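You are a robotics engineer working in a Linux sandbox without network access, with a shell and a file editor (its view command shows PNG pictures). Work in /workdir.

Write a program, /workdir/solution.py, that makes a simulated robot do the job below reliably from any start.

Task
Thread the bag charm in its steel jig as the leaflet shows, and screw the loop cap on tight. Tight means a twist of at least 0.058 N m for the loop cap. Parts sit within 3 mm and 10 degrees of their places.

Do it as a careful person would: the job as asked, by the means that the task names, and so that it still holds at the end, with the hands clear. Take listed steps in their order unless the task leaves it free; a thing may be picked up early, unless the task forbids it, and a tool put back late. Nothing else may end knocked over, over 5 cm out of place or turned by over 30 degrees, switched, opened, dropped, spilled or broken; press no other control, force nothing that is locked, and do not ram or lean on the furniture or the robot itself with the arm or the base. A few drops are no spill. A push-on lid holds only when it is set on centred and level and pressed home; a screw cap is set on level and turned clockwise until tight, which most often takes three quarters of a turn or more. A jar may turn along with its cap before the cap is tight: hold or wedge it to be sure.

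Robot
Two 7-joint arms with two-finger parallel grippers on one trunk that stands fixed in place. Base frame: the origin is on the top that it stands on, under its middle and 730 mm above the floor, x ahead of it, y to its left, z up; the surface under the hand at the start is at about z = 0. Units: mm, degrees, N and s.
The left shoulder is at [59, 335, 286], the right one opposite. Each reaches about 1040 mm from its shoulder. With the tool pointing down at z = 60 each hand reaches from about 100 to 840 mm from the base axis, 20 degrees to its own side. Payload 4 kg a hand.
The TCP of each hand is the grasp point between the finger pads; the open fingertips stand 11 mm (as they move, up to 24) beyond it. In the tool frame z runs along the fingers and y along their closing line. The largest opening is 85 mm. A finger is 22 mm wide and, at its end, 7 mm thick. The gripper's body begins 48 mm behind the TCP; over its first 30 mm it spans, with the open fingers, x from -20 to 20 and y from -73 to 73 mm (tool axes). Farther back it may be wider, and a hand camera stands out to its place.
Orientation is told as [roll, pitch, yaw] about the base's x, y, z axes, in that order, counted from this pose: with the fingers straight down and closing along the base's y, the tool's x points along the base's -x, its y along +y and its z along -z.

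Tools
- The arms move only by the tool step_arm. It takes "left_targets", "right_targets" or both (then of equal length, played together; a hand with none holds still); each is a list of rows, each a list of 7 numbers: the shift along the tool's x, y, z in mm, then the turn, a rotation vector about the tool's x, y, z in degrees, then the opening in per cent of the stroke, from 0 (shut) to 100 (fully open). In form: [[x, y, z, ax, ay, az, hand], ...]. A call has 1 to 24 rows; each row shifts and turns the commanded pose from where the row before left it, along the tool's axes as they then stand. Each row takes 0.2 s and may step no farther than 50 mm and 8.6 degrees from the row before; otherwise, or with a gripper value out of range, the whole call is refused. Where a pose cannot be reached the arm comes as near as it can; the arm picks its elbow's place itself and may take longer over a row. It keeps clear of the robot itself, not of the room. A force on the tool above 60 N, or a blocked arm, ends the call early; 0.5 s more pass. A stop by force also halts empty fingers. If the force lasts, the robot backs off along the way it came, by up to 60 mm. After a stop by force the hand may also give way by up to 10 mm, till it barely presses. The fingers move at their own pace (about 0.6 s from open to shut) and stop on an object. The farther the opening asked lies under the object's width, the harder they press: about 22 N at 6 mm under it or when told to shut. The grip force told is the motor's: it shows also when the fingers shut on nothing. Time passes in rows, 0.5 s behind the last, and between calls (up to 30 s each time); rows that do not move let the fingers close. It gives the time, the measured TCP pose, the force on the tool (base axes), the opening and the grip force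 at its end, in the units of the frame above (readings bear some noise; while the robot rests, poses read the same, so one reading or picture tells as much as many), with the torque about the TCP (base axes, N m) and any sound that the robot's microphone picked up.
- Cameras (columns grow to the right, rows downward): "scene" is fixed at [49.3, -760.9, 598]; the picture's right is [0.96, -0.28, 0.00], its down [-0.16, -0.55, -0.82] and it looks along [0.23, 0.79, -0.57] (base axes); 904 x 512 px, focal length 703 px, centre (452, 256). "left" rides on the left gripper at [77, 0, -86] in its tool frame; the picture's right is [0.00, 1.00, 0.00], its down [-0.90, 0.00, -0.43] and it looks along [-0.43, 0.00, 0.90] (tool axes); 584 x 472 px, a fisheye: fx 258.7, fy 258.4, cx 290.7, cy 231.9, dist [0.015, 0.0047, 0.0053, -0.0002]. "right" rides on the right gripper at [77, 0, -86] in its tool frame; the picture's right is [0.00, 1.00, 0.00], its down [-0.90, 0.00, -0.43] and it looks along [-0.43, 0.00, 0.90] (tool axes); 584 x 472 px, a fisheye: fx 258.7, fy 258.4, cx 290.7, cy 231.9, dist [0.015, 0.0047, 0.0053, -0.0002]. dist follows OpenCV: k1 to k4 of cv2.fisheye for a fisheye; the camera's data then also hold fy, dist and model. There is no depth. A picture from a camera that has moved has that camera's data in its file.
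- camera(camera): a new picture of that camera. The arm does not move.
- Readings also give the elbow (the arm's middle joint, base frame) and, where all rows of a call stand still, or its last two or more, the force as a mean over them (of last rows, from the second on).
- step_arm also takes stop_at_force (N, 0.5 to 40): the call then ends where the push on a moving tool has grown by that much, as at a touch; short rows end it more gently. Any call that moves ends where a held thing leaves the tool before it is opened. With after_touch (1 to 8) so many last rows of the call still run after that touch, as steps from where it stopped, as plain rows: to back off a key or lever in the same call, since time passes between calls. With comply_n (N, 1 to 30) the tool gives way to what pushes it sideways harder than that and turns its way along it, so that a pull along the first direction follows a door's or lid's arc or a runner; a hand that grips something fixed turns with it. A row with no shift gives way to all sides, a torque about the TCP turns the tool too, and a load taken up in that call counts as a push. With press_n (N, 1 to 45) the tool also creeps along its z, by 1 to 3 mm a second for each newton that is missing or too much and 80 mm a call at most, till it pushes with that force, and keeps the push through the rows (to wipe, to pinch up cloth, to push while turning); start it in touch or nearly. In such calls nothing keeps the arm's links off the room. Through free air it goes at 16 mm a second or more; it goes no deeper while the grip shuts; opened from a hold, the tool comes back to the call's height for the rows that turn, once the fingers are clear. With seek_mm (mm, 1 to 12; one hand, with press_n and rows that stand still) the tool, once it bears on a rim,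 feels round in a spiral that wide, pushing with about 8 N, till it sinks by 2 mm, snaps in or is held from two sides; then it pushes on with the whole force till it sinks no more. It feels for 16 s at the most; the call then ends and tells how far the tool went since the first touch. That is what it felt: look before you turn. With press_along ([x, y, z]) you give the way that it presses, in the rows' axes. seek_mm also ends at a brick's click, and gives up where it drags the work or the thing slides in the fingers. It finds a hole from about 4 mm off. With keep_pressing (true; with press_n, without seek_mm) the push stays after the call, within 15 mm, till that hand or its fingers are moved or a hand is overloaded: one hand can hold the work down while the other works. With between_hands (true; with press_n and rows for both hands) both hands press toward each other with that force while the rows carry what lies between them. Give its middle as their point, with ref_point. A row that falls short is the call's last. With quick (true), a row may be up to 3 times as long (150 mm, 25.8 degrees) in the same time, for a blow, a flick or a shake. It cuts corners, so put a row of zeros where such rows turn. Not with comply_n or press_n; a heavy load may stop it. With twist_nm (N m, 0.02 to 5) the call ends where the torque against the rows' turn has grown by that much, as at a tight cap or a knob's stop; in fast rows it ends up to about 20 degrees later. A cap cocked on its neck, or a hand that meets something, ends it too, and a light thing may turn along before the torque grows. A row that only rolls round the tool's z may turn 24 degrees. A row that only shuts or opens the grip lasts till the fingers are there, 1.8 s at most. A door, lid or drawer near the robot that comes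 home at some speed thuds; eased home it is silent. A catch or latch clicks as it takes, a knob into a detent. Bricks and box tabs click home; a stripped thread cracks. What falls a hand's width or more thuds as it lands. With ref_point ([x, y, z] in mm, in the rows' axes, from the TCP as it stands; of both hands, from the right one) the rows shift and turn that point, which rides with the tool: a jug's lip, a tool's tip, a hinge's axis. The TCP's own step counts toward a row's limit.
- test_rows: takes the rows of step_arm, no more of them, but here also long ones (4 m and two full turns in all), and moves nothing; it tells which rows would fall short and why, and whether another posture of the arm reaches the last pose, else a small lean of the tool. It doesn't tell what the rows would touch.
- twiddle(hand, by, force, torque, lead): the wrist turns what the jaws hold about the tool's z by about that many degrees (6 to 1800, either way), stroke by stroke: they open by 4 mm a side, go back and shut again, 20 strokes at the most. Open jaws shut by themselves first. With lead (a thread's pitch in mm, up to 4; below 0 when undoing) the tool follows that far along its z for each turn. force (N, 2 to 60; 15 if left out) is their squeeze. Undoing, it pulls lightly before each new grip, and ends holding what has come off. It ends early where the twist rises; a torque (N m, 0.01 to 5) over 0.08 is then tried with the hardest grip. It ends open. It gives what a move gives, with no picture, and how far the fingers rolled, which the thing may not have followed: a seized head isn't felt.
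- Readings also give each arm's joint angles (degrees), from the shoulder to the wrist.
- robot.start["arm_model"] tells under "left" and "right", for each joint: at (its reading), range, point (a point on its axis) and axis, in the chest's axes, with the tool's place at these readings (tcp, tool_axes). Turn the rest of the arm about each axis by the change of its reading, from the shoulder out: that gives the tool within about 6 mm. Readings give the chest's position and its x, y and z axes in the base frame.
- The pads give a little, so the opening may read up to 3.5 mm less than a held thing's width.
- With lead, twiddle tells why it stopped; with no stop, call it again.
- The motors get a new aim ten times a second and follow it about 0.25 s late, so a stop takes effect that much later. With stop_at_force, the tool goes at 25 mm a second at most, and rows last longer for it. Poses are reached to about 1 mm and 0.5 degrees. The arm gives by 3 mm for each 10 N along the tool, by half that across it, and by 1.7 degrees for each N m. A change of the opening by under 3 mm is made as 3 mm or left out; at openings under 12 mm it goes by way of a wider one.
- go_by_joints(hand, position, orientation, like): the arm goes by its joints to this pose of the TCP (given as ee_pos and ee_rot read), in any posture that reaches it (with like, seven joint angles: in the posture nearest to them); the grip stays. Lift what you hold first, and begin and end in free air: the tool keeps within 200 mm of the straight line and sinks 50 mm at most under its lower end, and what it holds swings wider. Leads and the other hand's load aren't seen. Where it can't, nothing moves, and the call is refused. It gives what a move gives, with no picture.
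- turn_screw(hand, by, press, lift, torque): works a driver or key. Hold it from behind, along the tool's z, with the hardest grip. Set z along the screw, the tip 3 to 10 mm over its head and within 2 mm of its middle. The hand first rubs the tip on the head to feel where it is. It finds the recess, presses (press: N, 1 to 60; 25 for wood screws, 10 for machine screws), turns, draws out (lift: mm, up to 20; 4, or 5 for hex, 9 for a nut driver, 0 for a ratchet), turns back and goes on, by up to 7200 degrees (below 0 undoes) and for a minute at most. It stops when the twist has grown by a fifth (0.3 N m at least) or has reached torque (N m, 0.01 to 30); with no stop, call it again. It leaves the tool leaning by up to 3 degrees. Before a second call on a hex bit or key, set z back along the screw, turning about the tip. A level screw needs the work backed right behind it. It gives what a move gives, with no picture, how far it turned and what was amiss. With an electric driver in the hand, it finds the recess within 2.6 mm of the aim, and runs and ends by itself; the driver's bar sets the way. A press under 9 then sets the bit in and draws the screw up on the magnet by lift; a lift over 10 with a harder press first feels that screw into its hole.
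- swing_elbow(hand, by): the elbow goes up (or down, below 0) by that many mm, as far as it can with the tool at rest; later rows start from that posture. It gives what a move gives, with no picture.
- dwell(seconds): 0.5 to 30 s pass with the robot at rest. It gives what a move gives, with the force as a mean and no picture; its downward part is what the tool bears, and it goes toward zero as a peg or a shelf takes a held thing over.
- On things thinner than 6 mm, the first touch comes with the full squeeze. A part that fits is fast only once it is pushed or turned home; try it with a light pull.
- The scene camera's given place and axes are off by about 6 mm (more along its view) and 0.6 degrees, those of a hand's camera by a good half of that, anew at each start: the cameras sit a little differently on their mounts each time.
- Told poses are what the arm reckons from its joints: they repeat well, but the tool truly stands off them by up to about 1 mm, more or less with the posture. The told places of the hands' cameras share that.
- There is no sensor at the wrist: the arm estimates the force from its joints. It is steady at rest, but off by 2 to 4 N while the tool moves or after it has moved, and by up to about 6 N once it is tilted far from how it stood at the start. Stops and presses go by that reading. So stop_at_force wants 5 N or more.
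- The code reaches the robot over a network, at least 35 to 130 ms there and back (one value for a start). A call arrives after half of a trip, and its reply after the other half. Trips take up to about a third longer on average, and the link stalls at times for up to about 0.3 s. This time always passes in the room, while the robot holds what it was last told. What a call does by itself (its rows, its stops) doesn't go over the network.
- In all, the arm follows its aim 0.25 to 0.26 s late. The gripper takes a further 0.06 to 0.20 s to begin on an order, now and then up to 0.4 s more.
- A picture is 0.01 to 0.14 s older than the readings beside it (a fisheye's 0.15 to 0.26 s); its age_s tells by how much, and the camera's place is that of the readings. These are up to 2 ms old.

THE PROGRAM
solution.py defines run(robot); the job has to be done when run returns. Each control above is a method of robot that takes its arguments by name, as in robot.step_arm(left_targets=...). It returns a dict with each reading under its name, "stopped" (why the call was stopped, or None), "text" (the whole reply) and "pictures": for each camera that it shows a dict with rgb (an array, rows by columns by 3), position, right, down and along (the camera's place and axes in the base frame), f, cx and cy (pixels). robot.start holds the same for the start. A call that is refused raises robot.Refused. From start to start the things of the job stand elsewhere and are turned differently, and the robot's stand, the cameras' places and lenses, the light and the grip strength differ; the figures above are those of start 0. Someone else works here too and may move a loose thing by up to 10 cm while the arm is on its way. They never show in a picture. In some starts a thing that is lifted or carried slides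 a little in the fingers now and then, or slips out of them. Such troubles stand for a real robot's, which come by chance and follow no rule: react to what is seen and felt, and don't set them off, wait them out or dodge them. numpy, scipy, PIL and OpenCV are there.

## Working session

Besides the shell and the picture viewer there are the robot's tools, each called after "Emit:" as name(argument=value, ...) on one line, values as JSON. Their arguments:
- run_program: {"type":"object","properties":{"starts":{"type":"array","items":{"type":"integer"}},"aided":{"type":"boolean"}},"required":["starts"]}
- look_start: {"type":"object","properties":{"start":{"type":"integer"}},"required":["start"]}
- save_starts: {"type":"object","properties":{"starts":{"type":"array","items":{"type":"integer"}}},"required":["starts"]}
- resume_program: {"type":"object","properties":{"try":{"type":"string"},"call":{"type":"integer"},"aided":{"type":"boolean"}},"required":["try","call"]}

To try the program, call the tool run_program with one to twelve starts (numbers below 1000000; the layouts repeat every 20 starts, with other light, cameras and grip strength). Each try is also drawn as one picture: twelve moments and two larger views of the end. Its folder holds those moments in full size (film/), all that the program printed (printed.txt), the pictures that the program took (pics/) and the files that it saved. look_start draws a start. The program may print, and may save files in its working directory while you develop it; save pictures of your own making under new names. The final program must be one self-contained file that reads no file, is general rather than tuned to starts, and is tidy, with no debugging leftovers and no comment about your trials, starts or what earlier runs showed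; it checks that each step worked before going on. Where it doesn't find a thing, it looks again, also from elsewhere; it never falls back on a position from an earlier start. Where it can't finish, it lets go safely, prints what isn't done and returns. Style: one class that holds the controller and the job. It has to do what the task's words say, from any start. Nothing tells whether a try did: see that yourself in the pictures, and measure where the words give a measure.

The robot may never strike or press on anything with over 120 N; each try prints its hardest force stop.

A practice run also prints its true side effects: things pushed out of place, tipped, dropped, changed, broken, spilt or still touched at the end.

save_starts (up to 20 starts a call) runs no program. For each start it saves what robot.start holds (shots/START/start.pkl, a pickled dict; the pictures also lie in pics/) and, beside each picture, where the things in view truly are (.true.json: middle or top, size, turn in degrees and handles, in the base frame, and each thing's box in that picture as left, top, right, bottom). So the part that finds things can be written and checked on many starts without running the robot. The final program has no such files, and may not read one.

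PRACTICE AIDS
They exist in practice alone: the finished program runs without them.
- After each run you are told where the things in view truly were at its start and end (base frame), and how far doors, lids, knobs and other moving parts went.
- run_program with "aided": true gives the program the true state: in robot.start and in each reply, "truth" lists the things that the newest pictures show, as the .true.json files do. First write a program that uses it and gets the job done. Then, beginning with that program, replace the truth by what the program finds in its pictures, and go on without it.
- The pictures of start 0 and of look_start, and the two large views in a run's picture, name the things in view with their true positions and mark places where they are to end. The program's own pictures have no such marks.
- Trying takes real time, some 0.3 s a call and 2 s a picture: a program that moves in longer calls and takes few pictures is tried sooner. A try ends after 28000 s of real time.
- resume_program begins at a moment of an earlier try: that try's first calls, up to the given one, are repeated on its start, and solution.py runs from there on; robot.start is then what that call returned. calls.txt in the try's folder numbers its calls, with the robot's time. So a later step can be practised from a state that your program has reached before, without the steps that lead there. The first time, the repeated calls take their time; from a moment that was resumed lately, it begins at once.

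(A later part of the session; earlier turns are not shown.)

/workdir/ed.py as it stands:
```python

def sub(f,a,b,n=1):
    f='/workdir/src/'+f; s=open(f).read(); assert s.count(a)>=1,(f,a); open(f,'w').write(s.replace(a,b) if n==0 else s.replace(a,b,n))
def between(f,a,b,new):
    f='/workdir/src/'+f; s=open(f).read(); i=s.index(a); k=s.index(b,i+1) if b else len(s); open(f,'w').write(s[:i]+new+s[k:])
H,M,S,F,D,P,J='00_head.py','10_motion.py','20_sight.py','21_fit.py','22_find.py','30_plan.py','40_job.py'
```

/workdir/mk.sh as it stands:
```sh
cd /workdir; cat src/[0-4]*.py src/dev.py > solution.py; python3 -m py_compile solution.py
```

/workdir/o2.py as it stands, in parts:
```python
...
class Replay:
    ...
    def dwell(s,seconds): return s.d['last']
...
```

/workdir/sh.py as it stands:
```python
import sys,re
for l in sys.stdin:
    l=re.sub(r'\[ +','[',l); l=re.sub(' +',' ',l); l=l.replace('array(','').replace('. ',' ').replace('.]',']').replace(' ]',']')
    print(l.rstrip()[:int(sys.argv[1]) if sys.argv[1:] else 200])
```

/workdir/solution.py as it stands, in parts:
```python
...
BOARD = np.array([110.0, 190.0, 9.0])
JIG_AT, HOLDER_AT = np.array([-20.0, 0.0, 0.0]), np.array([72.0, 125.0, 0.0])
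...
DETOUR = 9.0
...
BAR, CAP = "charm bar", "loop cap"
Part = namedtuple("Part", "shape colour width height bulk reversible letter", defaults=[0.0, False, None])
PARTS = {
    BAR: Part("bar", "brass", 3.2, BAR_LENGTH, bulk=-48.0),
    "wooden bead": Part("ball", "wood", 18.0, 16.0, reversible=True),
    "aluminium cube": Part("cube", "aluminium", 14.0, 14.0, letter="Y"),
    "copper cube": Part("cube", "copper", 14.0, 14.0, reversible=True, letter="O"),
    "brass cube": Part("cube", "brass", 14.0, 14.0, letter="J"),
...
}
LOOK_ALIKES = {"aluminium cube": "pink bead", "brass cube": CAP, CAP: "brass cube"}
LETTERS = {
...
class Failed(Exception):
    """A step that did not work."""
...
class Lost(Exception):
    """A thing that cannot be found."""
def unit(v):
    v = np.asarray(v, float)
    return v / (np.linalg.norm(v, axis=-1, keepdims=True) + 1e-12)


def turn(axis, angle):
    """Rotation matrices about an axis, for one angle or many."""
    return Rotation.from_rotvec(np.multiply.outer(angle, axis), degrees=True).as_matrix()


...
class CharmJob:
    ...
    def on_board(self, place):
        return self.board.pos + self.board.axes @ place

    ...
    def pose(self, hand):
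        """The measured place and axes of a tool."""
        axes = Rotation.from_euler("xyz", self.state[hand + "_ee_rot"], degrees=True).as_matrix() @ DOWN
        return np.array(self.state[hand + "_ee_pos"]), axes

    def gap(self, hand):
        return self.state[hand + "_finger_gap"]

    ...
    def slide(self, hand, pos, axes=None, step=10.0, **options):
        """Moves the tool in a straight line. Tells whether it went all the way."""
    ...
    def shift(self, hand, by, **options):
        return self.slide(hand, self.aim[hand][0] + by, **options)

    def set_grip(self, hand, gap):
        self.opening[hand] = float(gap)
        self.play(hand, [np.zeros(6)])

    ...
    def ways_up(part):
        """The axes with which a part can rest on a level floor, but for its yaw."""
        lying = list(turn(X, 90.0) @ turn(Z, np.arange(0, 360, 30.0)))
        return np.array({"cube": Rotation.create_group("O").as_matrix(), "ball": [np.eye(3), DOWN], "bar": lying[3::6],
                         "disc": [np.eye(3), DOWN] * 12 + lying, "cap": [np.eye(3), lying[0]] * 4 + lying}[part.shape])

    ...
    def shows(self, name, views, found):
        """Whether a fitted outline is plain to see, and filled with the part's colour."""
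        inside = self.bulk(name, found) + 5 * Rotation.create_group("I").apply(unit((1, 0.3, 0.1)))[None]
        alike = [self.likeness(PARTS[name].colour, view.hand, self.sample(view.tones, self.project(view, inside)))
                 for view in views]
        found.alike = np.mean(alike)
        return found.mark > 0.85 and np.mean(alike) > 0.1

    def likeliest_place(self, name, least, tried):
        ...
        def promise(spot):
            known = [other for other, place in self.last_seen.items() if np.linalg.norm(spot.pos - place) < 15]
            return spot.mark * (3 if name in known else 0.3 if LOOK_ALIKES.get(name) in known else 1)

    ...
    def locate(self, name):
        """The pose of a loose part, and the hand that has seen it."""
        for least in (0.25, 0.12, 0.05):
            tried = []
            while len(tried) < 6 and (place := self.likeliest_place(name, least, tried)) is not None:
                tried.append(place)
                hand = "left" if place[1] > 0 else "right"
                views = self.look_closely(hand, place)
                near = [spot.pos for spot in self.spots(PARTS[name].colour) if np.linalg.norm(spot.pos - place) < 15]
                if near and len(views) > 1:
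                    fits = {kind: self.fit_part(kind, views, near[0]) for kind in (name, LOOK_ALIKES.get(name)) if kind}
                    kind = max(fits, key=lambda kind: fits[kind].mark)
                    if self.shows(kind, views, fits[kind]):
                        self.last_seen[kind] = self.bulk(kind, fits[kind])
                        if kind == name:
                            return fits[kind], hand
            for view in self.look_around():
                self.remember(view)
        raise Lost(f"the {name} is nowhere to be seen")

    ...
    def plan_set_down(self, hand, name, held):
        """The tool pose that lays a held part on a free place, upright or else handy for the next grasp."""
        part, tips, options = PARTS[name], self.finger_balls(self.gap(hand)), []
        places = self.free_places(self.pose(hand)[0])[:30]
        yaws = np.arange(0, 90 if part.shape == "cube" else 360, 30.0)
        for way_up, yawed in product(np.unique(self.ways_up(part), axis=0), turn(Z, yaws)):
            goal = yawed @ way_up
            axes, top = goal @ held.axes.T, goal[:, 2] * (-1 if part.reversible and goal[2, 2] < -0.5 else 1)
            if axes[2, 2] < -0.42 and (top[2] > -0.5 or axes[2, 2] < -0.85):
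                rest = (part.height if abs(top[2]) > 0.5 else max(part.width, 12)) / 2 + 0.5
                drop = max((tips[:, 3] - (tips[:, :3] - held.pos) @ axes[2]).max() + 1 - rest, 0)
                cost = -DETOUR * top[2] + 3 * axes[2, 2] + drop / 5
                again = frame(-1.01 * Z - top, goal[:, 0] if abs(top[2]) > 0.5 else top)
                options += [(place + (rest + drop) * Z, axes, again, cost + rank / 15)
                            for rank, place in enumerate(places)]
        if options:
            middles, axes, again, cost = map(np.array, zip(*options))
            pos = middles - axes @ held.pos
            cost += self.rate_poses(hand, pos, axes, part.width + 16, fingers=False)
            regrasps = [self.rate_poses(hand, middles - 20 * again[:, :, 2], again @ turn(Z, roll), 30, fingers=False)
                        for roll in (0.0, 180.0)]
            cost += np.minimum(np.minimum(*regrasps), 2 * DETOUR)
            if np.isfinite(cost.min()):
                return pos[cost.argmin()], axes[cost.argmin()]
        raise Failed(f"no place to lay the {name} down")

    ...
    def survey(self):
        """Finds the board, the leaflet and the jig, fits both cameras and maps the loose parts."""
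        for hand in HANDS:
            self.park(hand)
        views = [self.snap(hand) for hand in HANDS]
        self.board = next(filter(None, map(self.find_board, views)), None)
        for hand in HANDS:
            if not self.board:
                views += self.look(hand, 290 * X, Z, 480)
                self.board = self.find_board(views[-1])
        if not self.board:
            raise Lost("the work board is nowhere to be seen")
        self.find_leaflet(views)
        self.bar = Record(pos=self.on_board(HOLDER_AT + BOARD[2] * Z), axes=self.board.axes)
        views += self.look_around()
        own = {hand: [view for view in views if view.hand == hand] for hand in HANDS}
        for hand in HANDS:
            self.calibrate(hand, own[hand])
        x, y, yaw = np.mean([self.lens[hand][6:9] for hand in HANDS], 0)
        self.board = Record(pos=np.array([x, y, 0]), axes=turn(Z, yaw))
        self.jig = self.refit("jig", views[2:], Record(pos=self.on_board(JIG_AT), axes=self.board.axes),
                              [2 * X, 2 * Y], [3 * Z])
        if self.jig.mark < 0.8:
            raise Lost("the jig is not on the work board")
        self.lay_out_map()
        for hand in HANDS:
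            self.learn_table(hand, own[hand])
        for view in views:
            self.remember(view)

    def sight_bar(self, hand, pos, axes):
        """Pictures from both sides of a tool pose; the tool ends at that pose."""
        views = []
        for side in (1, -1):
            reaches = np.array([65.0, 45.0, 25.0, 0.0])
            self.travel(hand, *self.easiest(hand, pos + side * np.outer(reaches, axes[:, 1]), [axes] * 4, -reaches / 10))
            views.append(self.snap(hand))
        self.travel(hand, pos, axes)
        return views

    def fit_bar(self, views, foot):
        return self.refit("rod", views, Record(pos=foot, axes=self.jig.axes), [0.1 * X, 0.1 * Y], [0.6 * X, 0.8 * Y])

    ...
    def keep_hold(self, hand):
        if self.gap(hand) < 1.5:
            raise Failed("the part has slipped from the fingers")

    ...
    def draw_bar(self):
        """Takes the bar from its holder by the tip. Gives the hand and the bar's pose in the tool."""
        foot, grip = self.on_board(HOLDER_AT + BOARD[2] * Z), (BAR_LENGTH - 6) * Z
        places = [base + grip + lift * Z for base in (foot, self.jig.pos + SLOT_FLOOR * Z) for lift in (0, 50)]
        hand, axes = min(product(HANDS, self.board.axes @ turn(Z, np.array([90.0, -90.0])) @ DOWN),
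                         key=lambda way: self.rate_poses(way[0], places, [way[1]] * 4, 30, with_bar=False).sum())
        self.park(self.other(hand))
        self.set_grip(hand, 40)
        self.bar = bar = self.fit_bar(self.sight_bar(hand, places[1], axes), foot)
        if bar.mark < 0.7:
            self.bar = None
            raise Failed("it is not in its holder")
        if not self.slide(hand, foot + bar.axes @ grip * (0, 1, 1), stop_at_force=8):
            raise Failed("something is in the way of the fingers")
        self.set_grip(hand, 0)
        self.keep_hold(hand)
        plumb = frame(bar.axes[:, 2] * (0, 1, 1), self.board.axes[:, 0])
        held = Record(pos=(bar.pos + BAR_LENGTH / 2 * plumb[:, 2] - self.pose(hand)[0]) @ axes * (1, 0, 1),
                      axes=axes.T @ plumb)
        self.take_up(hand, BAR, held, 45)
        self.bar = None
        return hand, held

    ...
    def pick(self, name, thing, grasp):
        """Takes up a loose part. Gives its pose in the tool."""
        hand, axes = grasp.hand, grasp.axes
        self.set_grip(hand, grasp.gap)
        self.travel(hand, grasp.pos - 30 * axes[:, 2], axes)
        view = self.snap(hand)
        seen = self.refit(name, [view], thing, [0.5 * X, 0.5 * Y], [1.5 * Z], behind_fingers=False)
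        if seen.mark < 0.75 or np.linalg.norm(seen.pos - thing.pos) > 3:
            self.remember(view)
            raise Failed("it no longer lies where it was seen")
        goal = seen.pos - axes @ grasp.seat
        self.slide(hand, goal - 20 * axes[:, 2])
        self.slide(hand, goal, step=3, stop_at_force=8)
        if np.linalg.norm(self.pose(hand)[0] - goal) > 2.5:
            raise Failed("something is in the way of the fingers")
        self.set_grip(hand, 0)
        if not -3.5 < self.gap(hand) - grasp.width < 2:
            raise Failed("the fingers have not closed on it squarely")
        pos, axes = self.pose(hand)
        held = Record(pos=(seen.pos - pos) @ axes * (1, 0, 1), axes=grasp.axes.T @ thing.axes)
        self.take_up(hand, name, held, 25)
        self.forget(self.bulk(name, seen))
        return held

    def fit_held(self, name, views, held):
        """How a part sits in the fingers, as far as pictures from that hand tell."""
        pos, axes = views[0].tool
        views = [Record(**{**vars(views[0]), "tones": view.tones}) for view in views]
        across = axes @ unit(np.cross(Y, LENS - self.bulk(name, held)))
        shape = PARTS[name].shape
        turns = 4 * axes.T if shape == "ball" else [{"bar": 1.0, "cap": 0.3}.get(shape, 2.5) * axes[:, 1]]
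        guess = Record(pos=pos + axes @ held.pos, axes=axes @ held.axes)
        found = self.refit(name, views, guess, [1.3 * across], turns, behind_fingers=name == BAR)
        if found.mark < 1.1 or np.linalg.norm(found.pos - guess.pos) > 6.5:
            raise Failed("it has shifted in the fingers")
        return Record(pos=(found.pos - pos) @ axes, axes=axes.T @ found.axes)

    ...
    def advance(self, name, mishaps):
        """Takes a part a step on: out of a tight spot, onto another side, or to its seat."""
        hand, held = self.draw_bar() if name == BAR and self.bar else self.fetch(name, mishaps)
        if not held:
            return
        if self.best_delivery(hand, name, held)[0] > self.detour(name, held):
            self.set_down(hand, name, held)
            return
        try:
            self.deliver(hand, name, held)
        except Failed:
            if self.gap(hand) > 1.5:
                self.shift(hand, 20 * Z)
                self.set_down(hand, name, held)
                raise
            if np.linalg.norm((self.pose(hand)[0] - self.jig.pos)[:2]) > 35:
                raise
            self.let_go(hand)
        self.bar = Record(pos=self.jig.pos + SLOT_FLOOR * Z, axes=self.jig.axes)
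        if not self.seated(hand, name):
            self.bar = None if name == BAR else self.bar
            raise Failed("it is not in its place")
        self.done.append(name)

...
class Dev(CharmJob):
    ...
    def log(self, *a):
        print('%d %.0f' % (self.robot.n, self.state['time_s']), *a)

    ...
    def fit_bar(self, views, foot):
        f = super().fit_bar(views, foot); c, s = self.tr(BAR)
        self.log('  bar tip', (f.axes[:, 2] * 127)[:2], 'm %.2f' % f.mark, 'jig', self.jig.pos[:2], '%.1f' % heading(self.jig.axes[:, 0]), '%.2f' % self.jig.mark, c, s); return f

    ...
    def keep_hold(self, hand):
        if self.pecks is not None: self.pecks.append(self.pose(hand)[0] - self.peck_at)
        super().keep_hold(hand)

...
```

View /workdir/v.png

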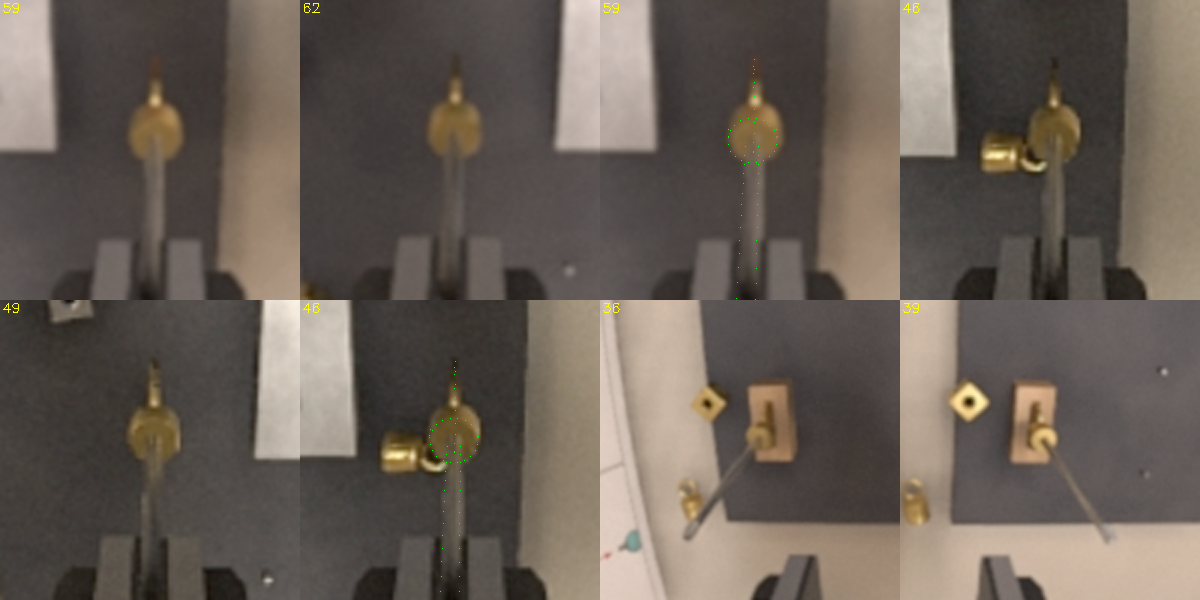

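```bash
cd /workdir && python3 - <<'E'
from ed import *
sub(H,'''Part = namedtuple("Part", "shape colour width height bulk reversible letter", defaults=[0.0, False, None])''',
'''Part = namedtuple("Part", "shape colour width height bulk contrast reversible letter", defaults=[0.0, 1.0, False, None])''')
sub(H,'bulk=-48.0)','bulk=-48.0, contrast=0.65)')
sub(H,'''LOOK_ALIKES = {"aluminium cube": "pink bead", "brass cube": CAP, CAP: "brass cube"}''',
'''LOOK_ALIKES = {BAR: ["brass cube", CAP], "aluminium cube": ["pink bead"], "brass cube": [CAP], CAP: ["brass cube"]}''')
sub(D,'''            known = [other for other, place in self.last_seen.items() if np.linalg.norm(spot.pos - place) < 15]
            return spot.mark * (3 if name in known else 0.3 if LOOK_ALIKES.get(name) in known else 1)''',
'''            known = {other for other, place in self.last_seen.items() if np.linalg.norm(spot.pos - place) < 15}
            return spot.mark * (3 if name in known else 1 if known.isdisjoint(LOOK_ALIKES.get(name, [])) else 0.3)''')
sub(D,'''for kind in (name, LOOK_ALIKES.get(name)) if kind}''','''for kind in [name] + LOOK_ALIKES.get(name, [])}''')
sub(D,'return found.mark > 0.85 and','return found.mark > 0.85 * PARTS[name].contrast and')
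sub(J,'if seen.mark < 0.75 or','if seen.mark < 0.75 * PARTS[name].contrast or')
sub(J,'if found.mark < 1.1 or np','if found.mark < 1.1 * PARTS[name].contrast or np')
sub(F,'"bar": lying[3::6],','"bar": lying[3::6] * 5 + [np.eye(3)],')
sub(P,'cost = -DETOUR * top[2] + 3','cost = (1 if name == BAR else -1) * DETOUR * top[2] + 3')
sub(J,'''        self.bar = Record(pos=self.on_board(HOLDER_AT + BOARD[2] * Z), axes=self.board.axes)
        views +=''','''        self.bar = self.bar_in_holder()
        views +=''')
sub(J,'''    def sight_bar(''','''    def bar_in_holder(self):
        return Record(pos=self.on_board(HOLDER_AT + BOARD[2] * Z), axes=self.board.axes)

    def sight_bar(''')
sub(J,'foot, grip = self.on_board(HOLDER_AT + BOARD[2] * Z), (BAR','foot, grip = self.bar_in_holder().pos, (BAR')
sub(J,'''        self.bar = bar = self.fit_bar(self.sight_bar(hand, places[1], axes), foot)
        if bar.mark < 0.7:
            self.bar = None
            raise Failed("it is not in its holder")
        if not self.slide(hand, foot + bar.axes @ grip * (0, 1, 1), stop_at_force=8):
            raise Failed("something is in the way of the fingers")
        self.set_grip(hand, 0)
        self.keep_hold(hand)
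''','''        self.bar = bar = self.fit_bar(self.sight_bar(hand, places[1], axes), foot)
        if bar.mark > 0.6 and self.slide(hand, foot + bar.axes @ grip * (0, 1, 1), stop_at_force=8):
            self.set_grip(hand, 0)
        if not 1.5 < self.gap(hand) < 6:
            self.bar = None
            raise Failed("it does not stand in its holder")
''')
sub(J,'''            if np.linalg.norm((self.pose(hand)[0] - self.jig.pos)[:2]) > 35:
                raise
''','''            if np.linalg.norm((self.pose(hand)[0] - self.jig.pos)[:2]) > 35:
                self.bar = self.bar or self.bar_in_holder()
                raise
''')
E
cat > src/drop.py <<'E'

class Drop(Dev):
    dropped = 0
    def take_up(self, hand, name, held, height):
        super().take_up(hand, name, held, height)
        if name == BAR and not self.dropped:
            self.dropped = 1
            g = np.random.default_rng(int(abs(self.board.pos[0] * 1000)))
            d = turn(Z, g.uniform(-40, 40)) @ unit(self.jig.pos - self.on_board(HOLDER_AT)) * g.uniform(3, 90) + g.uniform(0, 20) * Z
            self.shift(hand, d); self.set_grip(hand, 30); self.robot.dwell(seconds=1.0); self.shift(hand, 40 * Z); self.set_grip(hand, 0)
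            self.log('DROP', d)
    def thread(self, name):
        if name != BAR: raise Lost('enough')
        super().thread(name)
Dev = Drop
E
sh mk.sh; cat src/drop.py >> solution.py; rm -rf runs/00* runs/01[0-7]*/pics
```

```text
(no output)
```

Emit:
run_program(starts=[16,17,18,19], aided=true)

```text
start 16: the program ran to its end; ended at 977 s after 381 calls; force stops 0; side effects: none; picture: runs/021_start16/film.png
truly, at the start (base frame, mm): charm bar middle [328.0, 116.0, 72.0], turned -90.0 degrees; wooden bead middle [225.0, -275.0, 8.0], turned -145.0 degrees; aluminium cube middle [215.0, 244.0, 7.0], turned -165.0 degrees; copper cube middle [356.0, 165.0, 16.0], turned -39.0 degrees; brass cube middle [293.0, -145.0, 16.0], turned 2.0 degrees; pink bead middle [126.0, 207.0, 5.0], turned -73.0 degrees; teal bead middle [291.0, -242.0, 8.0], turned 32.0 degrees; loop cap middle [177.0, -213.0, 7.0], turned -149.0 degrees; leaflet middle [513.0, -39.0, 133.0], turned -90.0 degrees; white bead middle [256.0, -164.0, 14.0], turned -90.0 degrees; black work board middle [256.0, -9.0, 12.0], turned -90.0 degrees; beading jig middle [236.0, -9.0, 23.0], turned -90.0 degrees; purple bead middle [194.0, -104.0, 17.0], turned -90.0 degrees; blue cloth middle [351.0, -469.0, 16.0], its own corners [[398.0, -569.0, 5.0], [346.0, -472.0, 1.0], [260.0, -358.0, 1.0], [418.0, -488.0, 1.0]], 26% lying open
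truly, at the end (base frame, mm): charm bar middle [234.0, -11.0, 84.0], turned -89.0 degrees; wooden bead middle [225.0, -275.0, 8.0], turned -145.0 degrees; aluminium cube middle [215.0, 244.0, 7.0], turned -165.0 degrees; copper cube middle [356.0, 165.0, 16.0], turned -39.0 degrees; brass cube middle [293.0, -145.0, 16.0], turned 2.0 degrees; pink bead middle [126.0, 207.0, 5.0], turned -73.0 degrees; teal bead middle [291.0, -242.0, 8.0], turned 32.0 degrees; loop cap middle [177.0, -213.0, 7.0], turned -149.0 degrees

start 17: the program ran to its end; ended at 395 s after 160 calls; force stops 0; side effects: none; picture: runs/021_start17/film.png
truly, at the start (base frame, mm): charm bar middle [378.0, 166.0, 72.0], turned -90.0 degrees; wooden bead middle [158.0, -184.0, 8.0], turned -137.0 degrees; aluminium cube middle [104.0, 146.0, 7.0], turned -85.0 degrees; copper cube middle [351.0, -56.0, 16.0], turned 99.0 degrees; brass cube middle [326.0, -235.0, 7.0], turned 159.0 degrees; pink bead middle [214.0, 28.0, 14.0], turned -141.0 degrees; teal bead middle [107.0, 107.0, 8.0], turned 88.0 degrees; loop cap middle [172.0, 124.0, 7.0], turned 174.0 degrees; leaflet middle [566.0, 27.0, 133.0], turned -91.0 degrees; white bead middle [306.0, -114.0, 14.0], turned -90.0 degrees; purple bead middle [244.0, -54.0, 17.0], turned -90.0 degrees; beading jig middle [286.0, 41.0, 23.0], turned -90.0 degrees; black work board middle [306.0, 41.0, 12.0], turned -90.0 degrees
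truly, at the end (base frame, mm): charm bar middle [286.0, 41.0, 84.0], turned -90.0 degrees; wooden bead middle [158.0, -184.0, 8.0], turned -137.0 degrees; aluminium cube middle [104.0, 146.0, 7.0], turned -85.0 degrees; copper cube middle [351.0, -56.0, 16.0], turned 99.0 degrees; brass cube middle [326.0, -235.0, 7.0], turned 159.0 degrees; pink bead middle [214.0, 28.0, 14.0], turned -141.0 degrees; teal bead middle [107.0, 107.0, 8.0], turned 88.0 degrees; loop cap middle [172.0, 124.0, 7.0], turned 174.0 degrees

start 18: the program ran to its end; ended at 1039 s after 490 calls; force stops 0; side effects: none; picture: runs/021_start18/film.png
truly, at the start (base frame, mm): charm bar middle [328.0, 66.0, 72.0], turned -90.0 degrees; wooden bead middle [128.0, 62.0, 8.0], turned -48.0 degrees; aluminium cube middle [99.0, -29.0, 7.0], turned -59.0 degrees; copper cube middle [386.0, 190.0, 7.0], turned 55.0 degrees; brass cube middle [348.0, -53.0, 16.0], turned -38.0 degrees; pink bead middle [260.0, 8.0, 14.0], turned 37.0 degrees; teal bead middle [162.0, -91.0, 17.0], turned 117.0 degrees; loop cap middle [107.0, -181.0, 7.0], turned 60.0 degrees; leaflet middle [524.0, -80.0, 133.0], turned -92.0 degrees; blue cloth middle [351.0, -518.0, 16.0], its own corners [[398.0, -619.0, 5.0], [346.0, -522.0, 1.0], [260.0, -408.0, 1.0], [418.0, -538.0, 1.0]], 26% lying open; black work board middle [256.0, -59.0, 12.0], turned -90.0 degrees; beading jig middle [236.0, -59.0, 23.0], turned -90.0 degrees; white bead middle [256.0, -214.0, 14.0], turned -90.0 degrees; purple bead middle [194.0, -154.0, 17.0], turned -90.0 degrees
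truly, at the end (base frame, mm): charm bar middle [296.0, -1.0, 14.0], turned 14.0 degrees; wooden bead middle [128.0, 62.0, 8.0], turned -48.0 degrees; aluminium cube middle [99.0, -29.0, 7.0], turned -59.0 degrees; copper cube middle [386.0, 190.0, 7.0], turned 55.0 degrees; brass cube middle [302.0, 20.0, 16.0], turned -53.0 degrees; pink bead middle [260.0, 8.0, 14.0], turned 37.0 degrees; teal bead middle [162.0, -91.0, 17.0], turned 117.0 degrees; loop cap middle [107.0, -181.0, 7.0], turned 60.0 degrees

start 19: the program ran to its end; ended at 601 s after 254 calls; force stops 0; side effects: none; picture: runs/021_start19/film.png
truly, at the start (base frame, mm): charm bar middle [378.0, 166.0, 72.0], turned -90.0 degrees; wooden bead middle [170.0, -50.0, 8.0], turned -173.0 degrees; aluminium cube middle [291.0, -83.0, 16.0], turned -91.0 degrees; copper cube middle [440.0, 121.0, 7.0], turned 173.0 degrees; brass cube middle [338.0, -105.0, 16.0], turned 150.0 degrees; pink bead middle [359.0, 328.0, 5.0], turned 18.0 degrees; teal bead middle [211.0, 209.0, 17.0], turned 160.0 degrees; loop cap middle [244.0, 110.0, 16.0], turned 49.0 degrees; leaflet middle [572.0, 59.0, 133.0], turned -88.0 degrees; white bead middle [306.0, -114.0, 14.0], turned -90.0 degrees; purple bead middle [244.0, -54.0, 17.0], turned -90.0 degrees; beading jig middle [286.0, 41.0, 23.0], turned -90.0 degrees; black work board middle [306.0, 41.0, 12.0], turned -90.0 degrees; blue cloth middle [401.0, -418.0, 16.0], its own corners [[448.0, -519.0, 5.0], [396.0, -422.0, 1.0], [310.0, -308.0, 1.0], [468.0, -438.0, 1.0]], 26% lying open
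truly, at the end (base frame, mm): charm bar middle [284.0, 41.0, 84.0], turned 90.0 degrees; wooden bead middle [170.0, -50.0, 8.0], turned -173.0 degrees; aluminium cube middle [291.0, -83.0, 16.0], turned -91.0 degrees; copper cube middle [440.0, 121.0, 7.0], turned 173.0 degrees; brass cube middle [338.0, -105.0, 16.0], turned 150.0 degrees; pink bead middle [359.0, 328.0, 5.0], turned 18.0 degrees; teal bead middle [211.0, 209.0, 17.0], turned 160.0 degrees; loop cap middle [244.0, 110.0, 16.0], turned 49.0 degrees
```

```bash
cd /workdir && for s in 16 17 18 19; do echo "#### $s"; python3 sh.py 170 < runs/021_start$s/log.txt | head -32 | tail -n +3; done
```

```text
#### 16
39 117 bar tip [-0.5 -1.6] m 1.09 jig [235.3 -7.8] -0.0 1.51 [328 116 72] T yaw -90 tilt 0
47 130 DROP [-49.8 -46 10.9]
59 146 shows seated False col 0.00 [232.7 -7.4 84.5] m 0.34 tilt 0 yaw -0 err [-45.3 -76.4 12.5] T yaw -88 tilt 0
62 150 shows seated False col 0.00 [234.8 -7 84.4] m 0.43 tilt 5 yaw -0 err [-43.2 -76 12.4] T yaw -88 tilt 0
66 157 shows seated False col 0.00 [232.4 -7.5 84.5] m 0.32 tilt 1 yaw -0 err [-45.6 -76.5 12.5] T yaw -88 tilt 0
charm bar: it is not in its place
79 190 fit charm bar [73, 76, 79] [232.7 -201.8 6.1] m 0.79 tilt 87 yaw 92 err [-45.3 -270.8 -65.9] T yaw -88 tilt 0
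79 190 fit brass cube [73, 76, 79] [180.8 -216.3 6] m 1.12 tilt 82 yaw 105 err [-112.2 -71.3 -10] T yaw 2 tilt 0
79 190 fit loop cap [73, 76, 79] [180.5 -217.6 7] m 1.93 tilt 90 yaw 30 err [0.5 0.6 0] T yaw -149 tilt 90
79 190 shows locate True col 0.84
90 210 fit charm bar [83, 86, 90] [303.4 -116.3 60.8] m 0.95 tilt 31 yaw 143 err [25.4 -185.3 -11.2] T yaw -88 tilt 0
90 210 fit brass cube [83, 86, 90] [293.1 -145 16] m 2.17 tilt 0 yaw 91 err [0.1 -0 0] T yaw 2 tilt 0
90 210 fit loop cap [83, 86, 90] [292.3 -145.5 16] m 1.71 tilt 1 yaw -152 err [115.3 67.5 9] T yaw -149 tilt 90
90 210 shows locate True col 0.62
126 330 fit charm bar [120, 123, 126] [233 -202 4.5] m 0.77 tilt 90 yaw -83 err [21 -248 -9.5] T yaw -70 tilt 93
126 330 fit brass cube [120, 123, 126] [180.8 -216.7 6] m 1.07 tilt 81 yaw 129 err [-112.2 -71.7 -10] T yaw 2 tilt 0
126 330 fit loop cap [120, 123, 126] [180.6 -217.6 7] m 1.92 tilt 90 yaw 29 err [0.7 0.6 0] T yaw -149 tilt 90
126 330 shows locate True col 0.79
147 386 fit charm bar [141, 144, 147] [210.7 46.5 14.7] m 2.27 tilt 93 yaw 37 err [-1.3 0.5 0.7] T yaw -70 tilt 93
147 386 fit brass cube [141, 144, 147] [262.2 62.3 19] m 0.95 tilt 60 yaw -10 err [-30.8 207.3 3] T yaw 2 tilt 0
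147 386 fit loop cap [141, 144, 147] [266 61.1 16] m 1.16 tilt 88 yaw 168 err [89.8 280.1 9.2] T yaw -149 tilt 90
147 386 shows locate True col 0.86
147 386 plan 22.6 left seat [-7 0 19.8] z [-0 0 -1] gap 9.2 0.2s
148 393 plan 22.4 right seat [7 0 19.8] z [0 0 -1] gap 9.2 0.2s
152 403 hover [211.5 46.3 14.7] m 2.26 tilt 93 yaw 36 err [-0.5 0.3 0.7] T yaw -70 tilt 93
charm bar: something is in the way of the fingers
167 439 fit charm bar [161, 164, 167] [210.8 46.2 14.5] m 2.36 tilt 93 yaw 24 err [-1.2 0.2 0.5] T yaw -70 tilt 93
167 439 fit brass cube [161, 164, 167] [264.4 65.8 17.4] m 0.86 tilt 100 yaw -65 err [-28.6 210.8 1.4] T yaw 2 tilt 0
167 439 fit loop cap [161, 164, 167] [264.6 70.5 16] m 1.19 tilt 90 yaw -103 err [81.7 284.8 9] T yaw -149 tilt 90
167 439 shows locate True col 0.90
#### 17
39 116 bar tip [0.3 0] m 1.01 jig [286.3 41.1] 0.1 1.33 [378 166 72] T yaw -90 tilt 0
47 128 DROP [-33.9 -42.4 3.2]
59 145 shows seated False col 0.00 [281.6 41.5 84.5] m 0.19 tilt 0 yaw 0 err [4.6 -81.5 70.5] T yaw -89 tilt 93
62 160 shows seated False col 0.00 [286.3 41.4 84.4] m 0.41 tilt 1 yaw 0 err [9.3 -81.6 70.4] T yaw -89 tilt 93
66 166 shows seated False col 0.00 [286.5 41.2 84.5] m 0.20 tilt 5 yaw 0 err [9.5 -81.8 70.5] T yaw -89 tilt 93
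charm bar: it is not in its place
79 193 fit charm bar [73, 76, 79] [343.1 -252.6 48.8] m 0.58 tilt 29 yaw -162 err [66.1 -375.6 34.8] T yaw -89 tilt 93
79 193 fit brass cube [73, 76, 79] [326.8 -234.9 7] m 2.09 tilt 1 yaw 156 err [0.8 0.1 0] T yaw 159 tilt 0
79 193 fit loop cap [73, 76, 79] [328.1 -234.3 7] m 1.39 tilt 0 yaw 43 err [156.1 -358.3 0] T yaw 174 tilt 90
79 193 shows locate True col 0.75
90 217 fit charm bar [84, 87, 90] [225.2 123.9 9.6] m 0.89 tilt 85 yaw 12 err [-51.8 0.9 -4.4] T yaw -89 tilt 93
90 217 fit brass cube [84, 87, 90] [173 130.5 7] m 0.90 tilt 85 yaw 179 err [-153 365.5 0] T yaw 159 tilt 0
90 217 fit loop cap [84, 87, 90] [173.6 130.4 7] m 1.73 tilt 90 yaw -6 err [1 0.4 -0] T yaw 174 tilt 90
90 217 shows locate True col 0.75
127 331 fit charm bar [120, 124, 127] [277.3 122.7 14.3] m 2.17 tilt 93 yaw -157 err [0.3 -0.3 0.3] T yaw -89 tilt 93
127 331 fit brass cube [120, 124, 127] [319.4 122.7 15] m 0.84 tilt 125 yaw 65 err [-6.6 357.7 8] T yaw 159 tilt 0
127 331 fit loop cap [120, 124, 127] [319.4 120.8 15.7] m 1.23 tilt 77 yaw -106 err [141.7 -1.6 10] T yaw 174 tilt 90
127 331 shows locate True col 0.66
127 331 plan 18.8 left seat [3.1 0 21.1] z [-0.1 -0 -1] gap 19.2 0.2s
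128 337 plan 5.7 right seat [8.3 0 21.3] z [0.7 0 -0.7] gap 19.2 0.1s
132 345 hover [277.2 123.7 14.3] m 1.80 tilt 93 yaw -157 err [0.2 0.7 0.3] T yaw -89 tilt 93
144 363 held [8.1 -0 21] -> [7.7 0 20.8] turn [0 -0.2 -0] m 1.09 true [9.2 0.1 21.6] T yaw -88 tilt 0
150 374 pecks [-0.3 -0.3 -0.1] [-0.3 0.7 -11]
157 384 shows seated True col 0.71 [286.5 41.6 84.5] m 1.02 tilt 4 yaw 0 err [0.5 0.6 0.5] T yaw -90 tilt 0
Not done: enough In place: charm bar.
160 395 END cpu 20
#### 18
40 101 bar tip [0.3 -0.3] m 1.25 jig [236.2 -59] 0.1 1.46 [328 66 72] T yaw -90 tilt 0
48 113 DROP [-32.3 -20.2 5.2]
60 128 shows seated False col 0.00 [233.3 -59.1 84.5] m 0.14 tilt 1 yaw 0 err [-61.7 -105.1 12.5] T yaw -91 tilt 0
63 132 shows seated False col 0.00 [234.6 -58.7 84.5] m 0.23 tilt 3 yaw 0 err [-60.4 -104.7 12.5] T yaw -91 tilt 0
67 140 shows seated False col 0.00 [236.6 -59 84.5] m 0.23 tilt 4 yaw 0 err [-58.4 -105 12.5] T yaw -91 tilt 0
charm bar: it is not in its place
90 194 fit charm bar [83, 86, 90] [109.9 -176.2 55.4] m 0.63 tilt 8 yaw -92 err [-185.1 -222.2 -16.6] T yaw -91 tilt 0
90 194 fit brass cube [83, 86, 90] [103.5 -176.8 7] m 1.01 tilt 175 yaw -24 err [-187.5 -186.8 -9] T yaw -47 tilt 0
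90 194 fit loop cap [83, 86, 90] [102.7 -177.7 7] m 2.09 tilt 90 yaw 61 err [0.9 0.3 0] T yaw 60 tilt 90
90 194 shows locate True col 0.79
101 222 fit charm bar [95, 98, 101] [266.1 5.7 58] m 0.93 tilt 32 yaw -169 err [38.1 -41.3 44] T yaw -91 tilt 93
101 222 fit brass cube [95, 98, 101] [291.2 9.7 16] m 2.24 tilt 0 yaw -47 err [0.2 -0.3 0] T yaw -47 tilt 0
101 222 fit loop cap [95, 98, 101] [291.6 9.9 16] m 1.67 tilt 0 yaw 97 err [184.6 190.9 9] T yaw 60 tilt 90
101 222 shows locate True col 0.77
111 250 fit charm bar [105, 108, 111] [228.8 46.7 14.8] m 2.35 tilt 93 yaw 3 err [0.8 -0.3 0.8] T yaw -91 tilt 93
111 250 fit brass cube [105, 108, 111] [283.7 47.4 18.5] m 0.88 tilt 101 yaw 168 err [-7.3 37.4 2.5] T yaw -47 tilt 0
111 250 fit loop cap [105, 108, 111] [285.7 52.3 16] m 1.06 tilt 90 yaw 28 err [181.6 228 9] T yaw 60 tilt 90
111 250 shows locate True col 0.93
111 250 plan 18.2 left seat [0 0 19.7] z [0 0 -1] gap 19.2 0.1s
112 256 plan 18.1 right seat [0 0 19.7] z [0 0 -1] gap 19.2 0.3s
116 263 hover [229.1 47.4 14.8] m 2.55 tilt 93 yaw 3 err [1.1 0.4 0.8] T yaw -91 tilt 93
128 281 SETDOWN ([231., 197., 5]), 'T yaw 0 tilt 93') [0 -0 -1]
139 308 fit charm bar [133, 136, 139] [231.3 196.4 5.2] m 1.50 tilt 92 yaw -35 err [0.3 -0.6 0.2] T yaw 0 tilt 93
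139 308 fit brass cube [133, 136, 139] [232 234.8 7] m 0.88 tilt 175 yaw 158 err [-59 224.8 -9] T yaw -47 tilt 0
139 308 fit loop cap [133, 136, 139] [234.9 239.3 7] m 1.25 tilt 90 yaw -2 err [127.7 414.3 -0] T yaw 60 tilt 90
139 308 shows locate True col 0.71
139 308 plan 8.1 left seat [9.4 0 22.4] z [0 0.7 -0.7] gap 19.2 0.2s
140 318 plan 6.7 right seat [-8.4 0 21.4] z [0 0.7 -0.7] gap 19.2 0.2s
145 330 hover [232.8 196.8 5.2] m 1.30 tilt 92 yaw -35 err [1.8 -0.2 0.2] T yaw 0 tilt 93
 STOP 154 go_by_joints stopped (right hand): the held thing left the tool; the commanded pose is now the measured one
#### 19
39 116 bar tip [0.2 0.4] m 1.25 jig [286.3 40.8] -0.0 1.41 [378 166 72] T yaw -90 tilt 0
47 128 DROP [-23.1 -27.3 15.4]
59 144 shows seated False col 0.00 [286.6 39.6 84.5] m 0.28 tilt 4 yaw -0 err [-122.4 -100.4 72.5] T yaw -86 tilt 97
62 159 shows seated False col 0.00 [286.3 41.2 84.4] m 0.52 tilt 0 yaw -0 err [-122.7 -98.8 72.4] T yaw -86 tilt 97
66 166 shows seated False col 0.00 [285.3 42.8 84.5] m 0.46 tilt 5 yaw -0 err [-123.7 -97.2 72.5] T yaw -86 tilt 97
charm bar: it is not in its place
78 187 fit charm bar [72, 75, 78] [221.3 158.3 14] m 0.99 tilt 89 yaw -159 err [-187.7 18.3 2] T yaw -86 tilt 97
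78 187 fit brass cube [72, 75, 78] [238.9 115.9 16] m 1.17 tilt 88 yaw 105 err [-99.1 220.9 0] T yaw 150 tilt 0
78 187 fit loop cap [72, 75, 78] [239.4 114.1 16] m 2.34 tilt 90 yaw 48 err [-0.1 0.1 0] T yaw 49 tilt 90
78 187 shows locate True col 0.77
89 215 fit charm bar [83, 86, 89] [305 -104.8 59] m 0.84 tilt 36 yaw -104 err [-104 -244.8 47] T yaw -86 tilt 97
89 215 fit brass cube [83, 86, 89] [338.2 -105.2 16] m 2.12 tilt 0 yaw 148 err [0.2 -0.2 0] T yaw 150 tilt 0
89 215 fit loop cap [83, 86, 89] [338.7 -104.5 16] m 1.71 tilt 0 yaw -97 err [94.7 -214.5 0] T yaw 49 tilt 90
89 215 shows locate True col 0.65
110 262 fit charm bar [104, 107, 110] [420.4 141.8 9.7] m 1.37 tilt 99 yaw 118 err [11.4 1.8 -2.3] T yaw -86 tilt 97
110 262 fit brass cube [104, 107, 110] [373.8 138.2 16] m 1.04 tilt 90 yaw 0 err [35.8 243.2 0] T yaw 150 tilt 0
110 262 fit loop cap [104, 107, 110] [378.8 138.4 16] m 1.58 tilt 1 yaw 162 err [134.8 28.4 0] T yaw 49 tilt 90
110 262 shows locate True col 0.52
146 375 fit charm bar [140, 143, 146] [220.5 159 14.2] m 1.05 tilt 90 yaw -159 err [-188.5 19 2.2] T yaw -86 tilt 97
146 375 fit brass cube [140, 143, 146] [240.6 114.2 20.2] m 1.30 tilt 34 yaw 44 err [-97.4 219.2 4.2] T yaw 150 tilt 0
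146 375 fit loop cap [140, 143, 146] [239.6 114.1 16] m 2.43 tilt 89 yaw -132 err [0.1 0.1 0.1] T yaw 49 tilt 90
146 375 shows locate True col 0.76
156 401 fit charm bar [150, 153, 156] [414.9 140.3 12.3] m 1.58 tilt 97 yaw 114 err [5.9 0.3 0.3] T yaw -86 tilt 97
156 401 fit brass cube [150, 153, 156] [378 139.1 16.2] m 1.11 tilt 33 yaw -154 err [40 244.1 0.2] T yaw 150 tilt 0
156 401 fit loop cap [150, 153, 156] [378.5 136.5 16] m 1.66 tilt 2 yaw -14 err [134.5 26.5 0] T yaw 49 tilt 90
156 401 shows locate True col 0.62
166 429 fit charm bar [160, 163, 166] [409.5 139.3 13.1] m 1.90 tilt 96 yaw -63 err [0.5 -0.7 1.1] T yaw -86 tilt 97
166 429 fit brass cube [160, 163, 166] [354.6 135.9 16] m 1.04 tilt 90 yaw 89 err [16.6 240.9 0] T yaw 150 tilt 0
166 429 fit loop cap [160, 163, 166] [354.9 136.3 22.7] m 1.27 tilt 86 yaw 176 err [111.5 32.2 7.1] T yaw 49 tilt 90
166 429 shows locate True col 0.63Exception ignored on flushing sys.stdout:
BrokenPipeError: [Errno 32] Broken pipe
```

```bash
cd /workdir && for s in 16 18 19; do echo "#### $s"; tail -n +32 runs/021_start$s/log.txt | grep -v -e 'fit brass' -e 'fit loop' -e 'shows locate' -e hover | python3 sh.py 135 | grep -v 'fit charm bar.* m 0\.' | sed 's/; the commanded.*//' | head -42 ; done 2>/dev/null
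```

```text
#### 16
167 439 plan 23.3 left seat [-7 0 20] z [0 -0 -1] gap 9.2 0.1s
168 445 plan 22.5 left seat [7 0 20] z [0 0 -1] gap 9.2 0.1s
184 470 SETDOWN ([305., -76., 16]), 'T yaw -60 tilt 89') [-0 -0 -1]
196 494 fit charm bar [189, 192, 196] [305.2 -76.1 16.4] m 2.38 tilt 89 yaw 42 err [0.2 -0.1 0.4] T yaw -60 tilt 89
196 494 plan 18.2 right seat [0 0 18.1] z [0 -0 -1] gap 19.2 0.2s
197 501 plan 14.6 left seat [-5.4 0 20.4] z [0.4 0.3 -0.9] gap 19.2 0.2s
213 537 SETDOWN ([305., -292., 5]), 'T yaw 150 tilt 93') [-0.3 -0.4 -0.9]
225 559 fit charm bar [219, 222, 225] [307.4 -287.3 5.6] m 1.21 tilt 92 yaw 41 err [2.4 4.7 0.6] T yaw 150 tilt 93
292 742 fit charm bar [286, 289, 292] [305.9 -292 5.4] m 1.75 tilt 93 yaw 86 err [0.9 0 0.4] T yaw 150 tilt 93
292 742 plan 25.8 right seat [9.3 0 22.3] z [-0.4 -0.6 -0.7] gap 9.2 0.2s
293 749 plan 23.9 left seat [7 0 20.1] z [0 0 -1] gap 19.2 0.2s
309 786 SETDOWN ([232., -148., 18]), 'T yaw -90 tilt 96') [-0 -0 -1]
320 817 fit charm bar [314, 317, 320] [231.5 -148.8 14.8] m 1.94 tilt 98 yaw -53 err [-0.5 -0.8 -3.2] T yaw -90 tilt 96
320 817 plan 19.6 right seat [-2.6 0 20.7] z [-0.1 -0 -1] gap 19.2 0.2s
321 826 plan 18.4 left seat [0 0 19.7] z [0 0 -1] gap 19.2 0.2s
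337 860 SETDOWN ([88., -186., 8]), 'T yaw 91 tilt 87') [0.1 -0.2 -1]
353 905 fit charm bar [344, 349, 353] [88.1 -184.8 5] m 1.21 tilt 91 yaw 116 err [0.1 1.2 -3] T yaw 91 tilt 87
353 905 plan 12.6 right seat [9.6 0 22.6] z [-0.7 -0 -0.7] gap 19.2 0.1s
355 915 plan 10.6 left seat [-8.5 0 21.5] z [-0.7 -0 -0.7] gap 19.2 0.2s
370 946 held [-8.4 0 21.1] -> [-8.7 -0 21] turn [0 0.9 -0] m 2.33 true [-3.3 0.1 19.1] T yaw -90 tilt 3
373 954 pecks [-0.5 -0.8 -10.1]
380 971 shows seated True col 0.49 [233.7 -9.4 84.5] m 1.01 tilt 2 yaw -0 err [-0.3 1.6 0.5] T yaw -89 tilt 2
Not done: enough In place: charm bar.
381 977 END cpu 58
#### 18
 STOP 154 go_by_joints stopped (right hand): the held thing left the tool
charm bar: the right arm was stopped on its way (stopped (right hand): the held thing left the tool
164 359 bar tip [-0.1 0] m 0.63 jig [236.2 -59] 0.1 1.46 [209 -64 25] T yaw 1 tilt 93
charm bar: it does not stand in its holder
202 451 fit charm bar [195, 199, 202] [210.2 -64.2 23] m 1.84 tilt 95 yaw 162 err [1.2 -0.2 -2] T yaw 1 tilt 93
202 451 plan inf 0.1s
203 460 plan inf 0.1s
211 474 NUDGE [210.2 -64.2 23] ([209., -64., 25]), 'T yaw 1 tilt 93')
222 501 fit charm bar [216, 219, 222] [208.9 -62.3 25.1] m 1.90 tilt 94 yaw -12 err [-0.1 1.7 0.1] T yaw 1 tilt 93
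222 501 plan 16.8 right seat [9.9 0 22.9] z [0.3 -0.7 -0.7] gap 9.2 0.2s
223 508 plan 16.0 right seat [8.8 0 21.8] z [0.3 -0.7 -0.7] gap 9.2 0.2s
231 522 NUDGE [208.9 -62.3 25.1] ([209., -64., 25]), 'T yaw 1 tilt 93')
242 550 fit charm bar [236, 239, 242] [207.6 -63.5 24] m 1.66 tilt 91 yaw 178 err [-1.4 0.5 -1] T yaw 1 tilt 93
242 550 plan 12.4 right seat [-8.5 0 21.5] z [0.2 -0.7 -0.7] gap 9.2 0.1s
243 556 plan 12.1 right seat [-9.6 0 22.6] z [0.2 -0.7 -0.7] gap 19.2 0.1s
258 587 held [-10.2 -0 22.2] -> [-9.2 0 22.6] turn [0 4.2 -0] m 1.36 true [-8.7 -0.4 21.3] T yaw 141 tilt 8
296 640 pecks [0.2 0.6 -0.5] [0.3 -0.1 -0.7] [-0.2 0.3 -0.7] [-0.3 -0.1 -0.4] [-0.4 -1.1 -0.8] [1.1 1.6 -0.7] [1.6 0.4 -0.7] [-0.6 0.1 
305 653 SETDOWN ([284., -1., 14]), 'T yaw 13 tilt 93') [-0.4 0.6 -0.7]
charm bar: it does not go in
318 676 fit charm bar [311, 314, 318] [284.6 -1.3 14.5] m 2.51 tilt 93 yaw 4 err [0.6 -0.3 0.5] T yaw 13 tilt 93
318 676 plan 45.1 right seat [7 0 23] z [0 0 -1] gap 19.2 0.2s
319 683 plan 44.6 right seat [-7 0 23] z [-0 -0 -1] gap 19.2 0.2s
328 701 NUDGE [284.6 -1.3 14.5] ([281., 0., 14]), 'T yaw 27 tilt 93')
339 718 fit charm bar [332, 335, 339] [282 0.1 14.8] m 2.46 tilt 93 yaw -144 err [1 0.1 0.8] T yaw 27 tilt 93
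339 718 plan 41.4 right seat [9.1 0 22.1] z [0.3 -0.6 -0.7] gap 19.2 0.2s
340 725 plan 44.3 right seat [9.1 0 22.1] z [0.3 -0.6 -0.7] gap 19.2 0.1s
349 743 NUDGE [282 0.1 14.8] ([300., 4., 14]), 'T yaw 50 tilt 93')
361 766 fit charm bar [354, 357, 361] [301.2 3.9 14.8] m 2.40 tilt 93 yaw 149 err [1.2 -0.1 0.8] T yaw 50 tilt 93
361 766 plan 43.1 right seat [-8 0 21] z [0.5 -0.5 -0.7] gap 19.2 0.2s
362 774 plan 42.5 right seat [8 0 21] z [0.5 -0.5 -0.7] gap 19.2 0.2s
charm bar: something is in the way of the fingers
381 804 fit charm bar [374, 377, 381] [301 4.1 14.7] m 2.42 tilt 93 yaw 147 err [1 0.1 0.7] T yaw 50 tilt 93
381 804 plan 43.2 right seat [8 0 21] z [0.5 -0.5 -0.7] gap 19.2 0.2s
382 810 plan 45.3 right seat [8 0 21] z [0.5 -0.5 -0.7] gap 9.2 0.2s
391 830 NUDGE [301 4.1 14.7] ([296., -1., 14]), 'T yaw 14 tilt 93')
401 856 fit charm bar [395, 398, 401] [297.2 -0.7 14.8] m 2.49 tilt 93 yaw 94 err [1.2 0.3 0.8] T yaw 14 tilt 93
401 856 plan 22.9 right seat [7 0 19.7] z [0 0 -1] gap 19.2 0.2s
402 864 plan 23.3 right seat [7 0 21.2] z [0 0 -1] gap 19.2 0.1s
410 878 NUDGE [297.2 -0.7 14.8] ([296., -1., 14]), 'T yaw 14 tilt 93')
420 895 fit charm bar [414, 417, 420] [297.1 -0.5 14.8] m 2.49 tilt 93 yaw 99 err [1.1 0.5 0.8] T yaw 14 tilt 93
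420 895 plan 21.5 right seat [-7 0 21.2] z [0 0 -1] gap 19.2 0.1s
421 903 plan 20.6 right seat [9 0 22] z [0.2 -0.7 -0.7] gap 19.2 0.2s
#### 19
166 429 plan 18.8 left seat [0 0 21.4] z [-0 0 -1] gap 19.2 0.1s
167 435 plan 18.6 right seat [0 0 21.4] z [-0 0 -1] gap 19.2 0.1s
183 463 SETDOWN ([352., 80., 14]), 'T yaw -150 tilt 93') [-0.2 -0.2 -0.9]
194 486 fit charm bar [188, 191, 194] [219.9 162.2 16.3] m 1.05 tilt 93 yaw 21 err [-132.1 82.2 2.3] T yaw -150 tilt 93
204 511 fit charm bar [198, 201, 204] [354.5 76.7 14.4] m 2.01 tilt 93 yaw -140 err [2.5 -3.3 0.4] T yaw -150 tilt 93
204 511 plan 6.5 left seat [8.2 0 21.2] z [-0.4 0.6 -0.7] gap 19.2 0.2s
205 517 plan 5.5 right seat [8.2 0 21.2] z [-0.4 0.6 -0.7] gap 19.2 0.2s
220 546 held [8 -0 21] -> [6.9 -0 20.2] turn [0 0.5 -0] m 1.31 true [6.2 -0.3 23.9] T yaw 96 tilt 0
244 580 pecks [-0.2 0.7 3.1] [0.4 -0.6 3.2] [1 -0.1 3.2] [1.2 -0.5 2.1] [-1.1 -0.8 3.3] [1.3 0.5 2] [1.3 -0.1 2] [1.4 -1 -7.6]
251 590 shows seated True col 0.43 [284.1 41.2 84.5] m 0.97 tilt 2 yaw 0 err [0.1 0.2 0.5] T yaw 90 tilt 2
Not done: enough In place: charm bar.
254 601 END cpu 39
```

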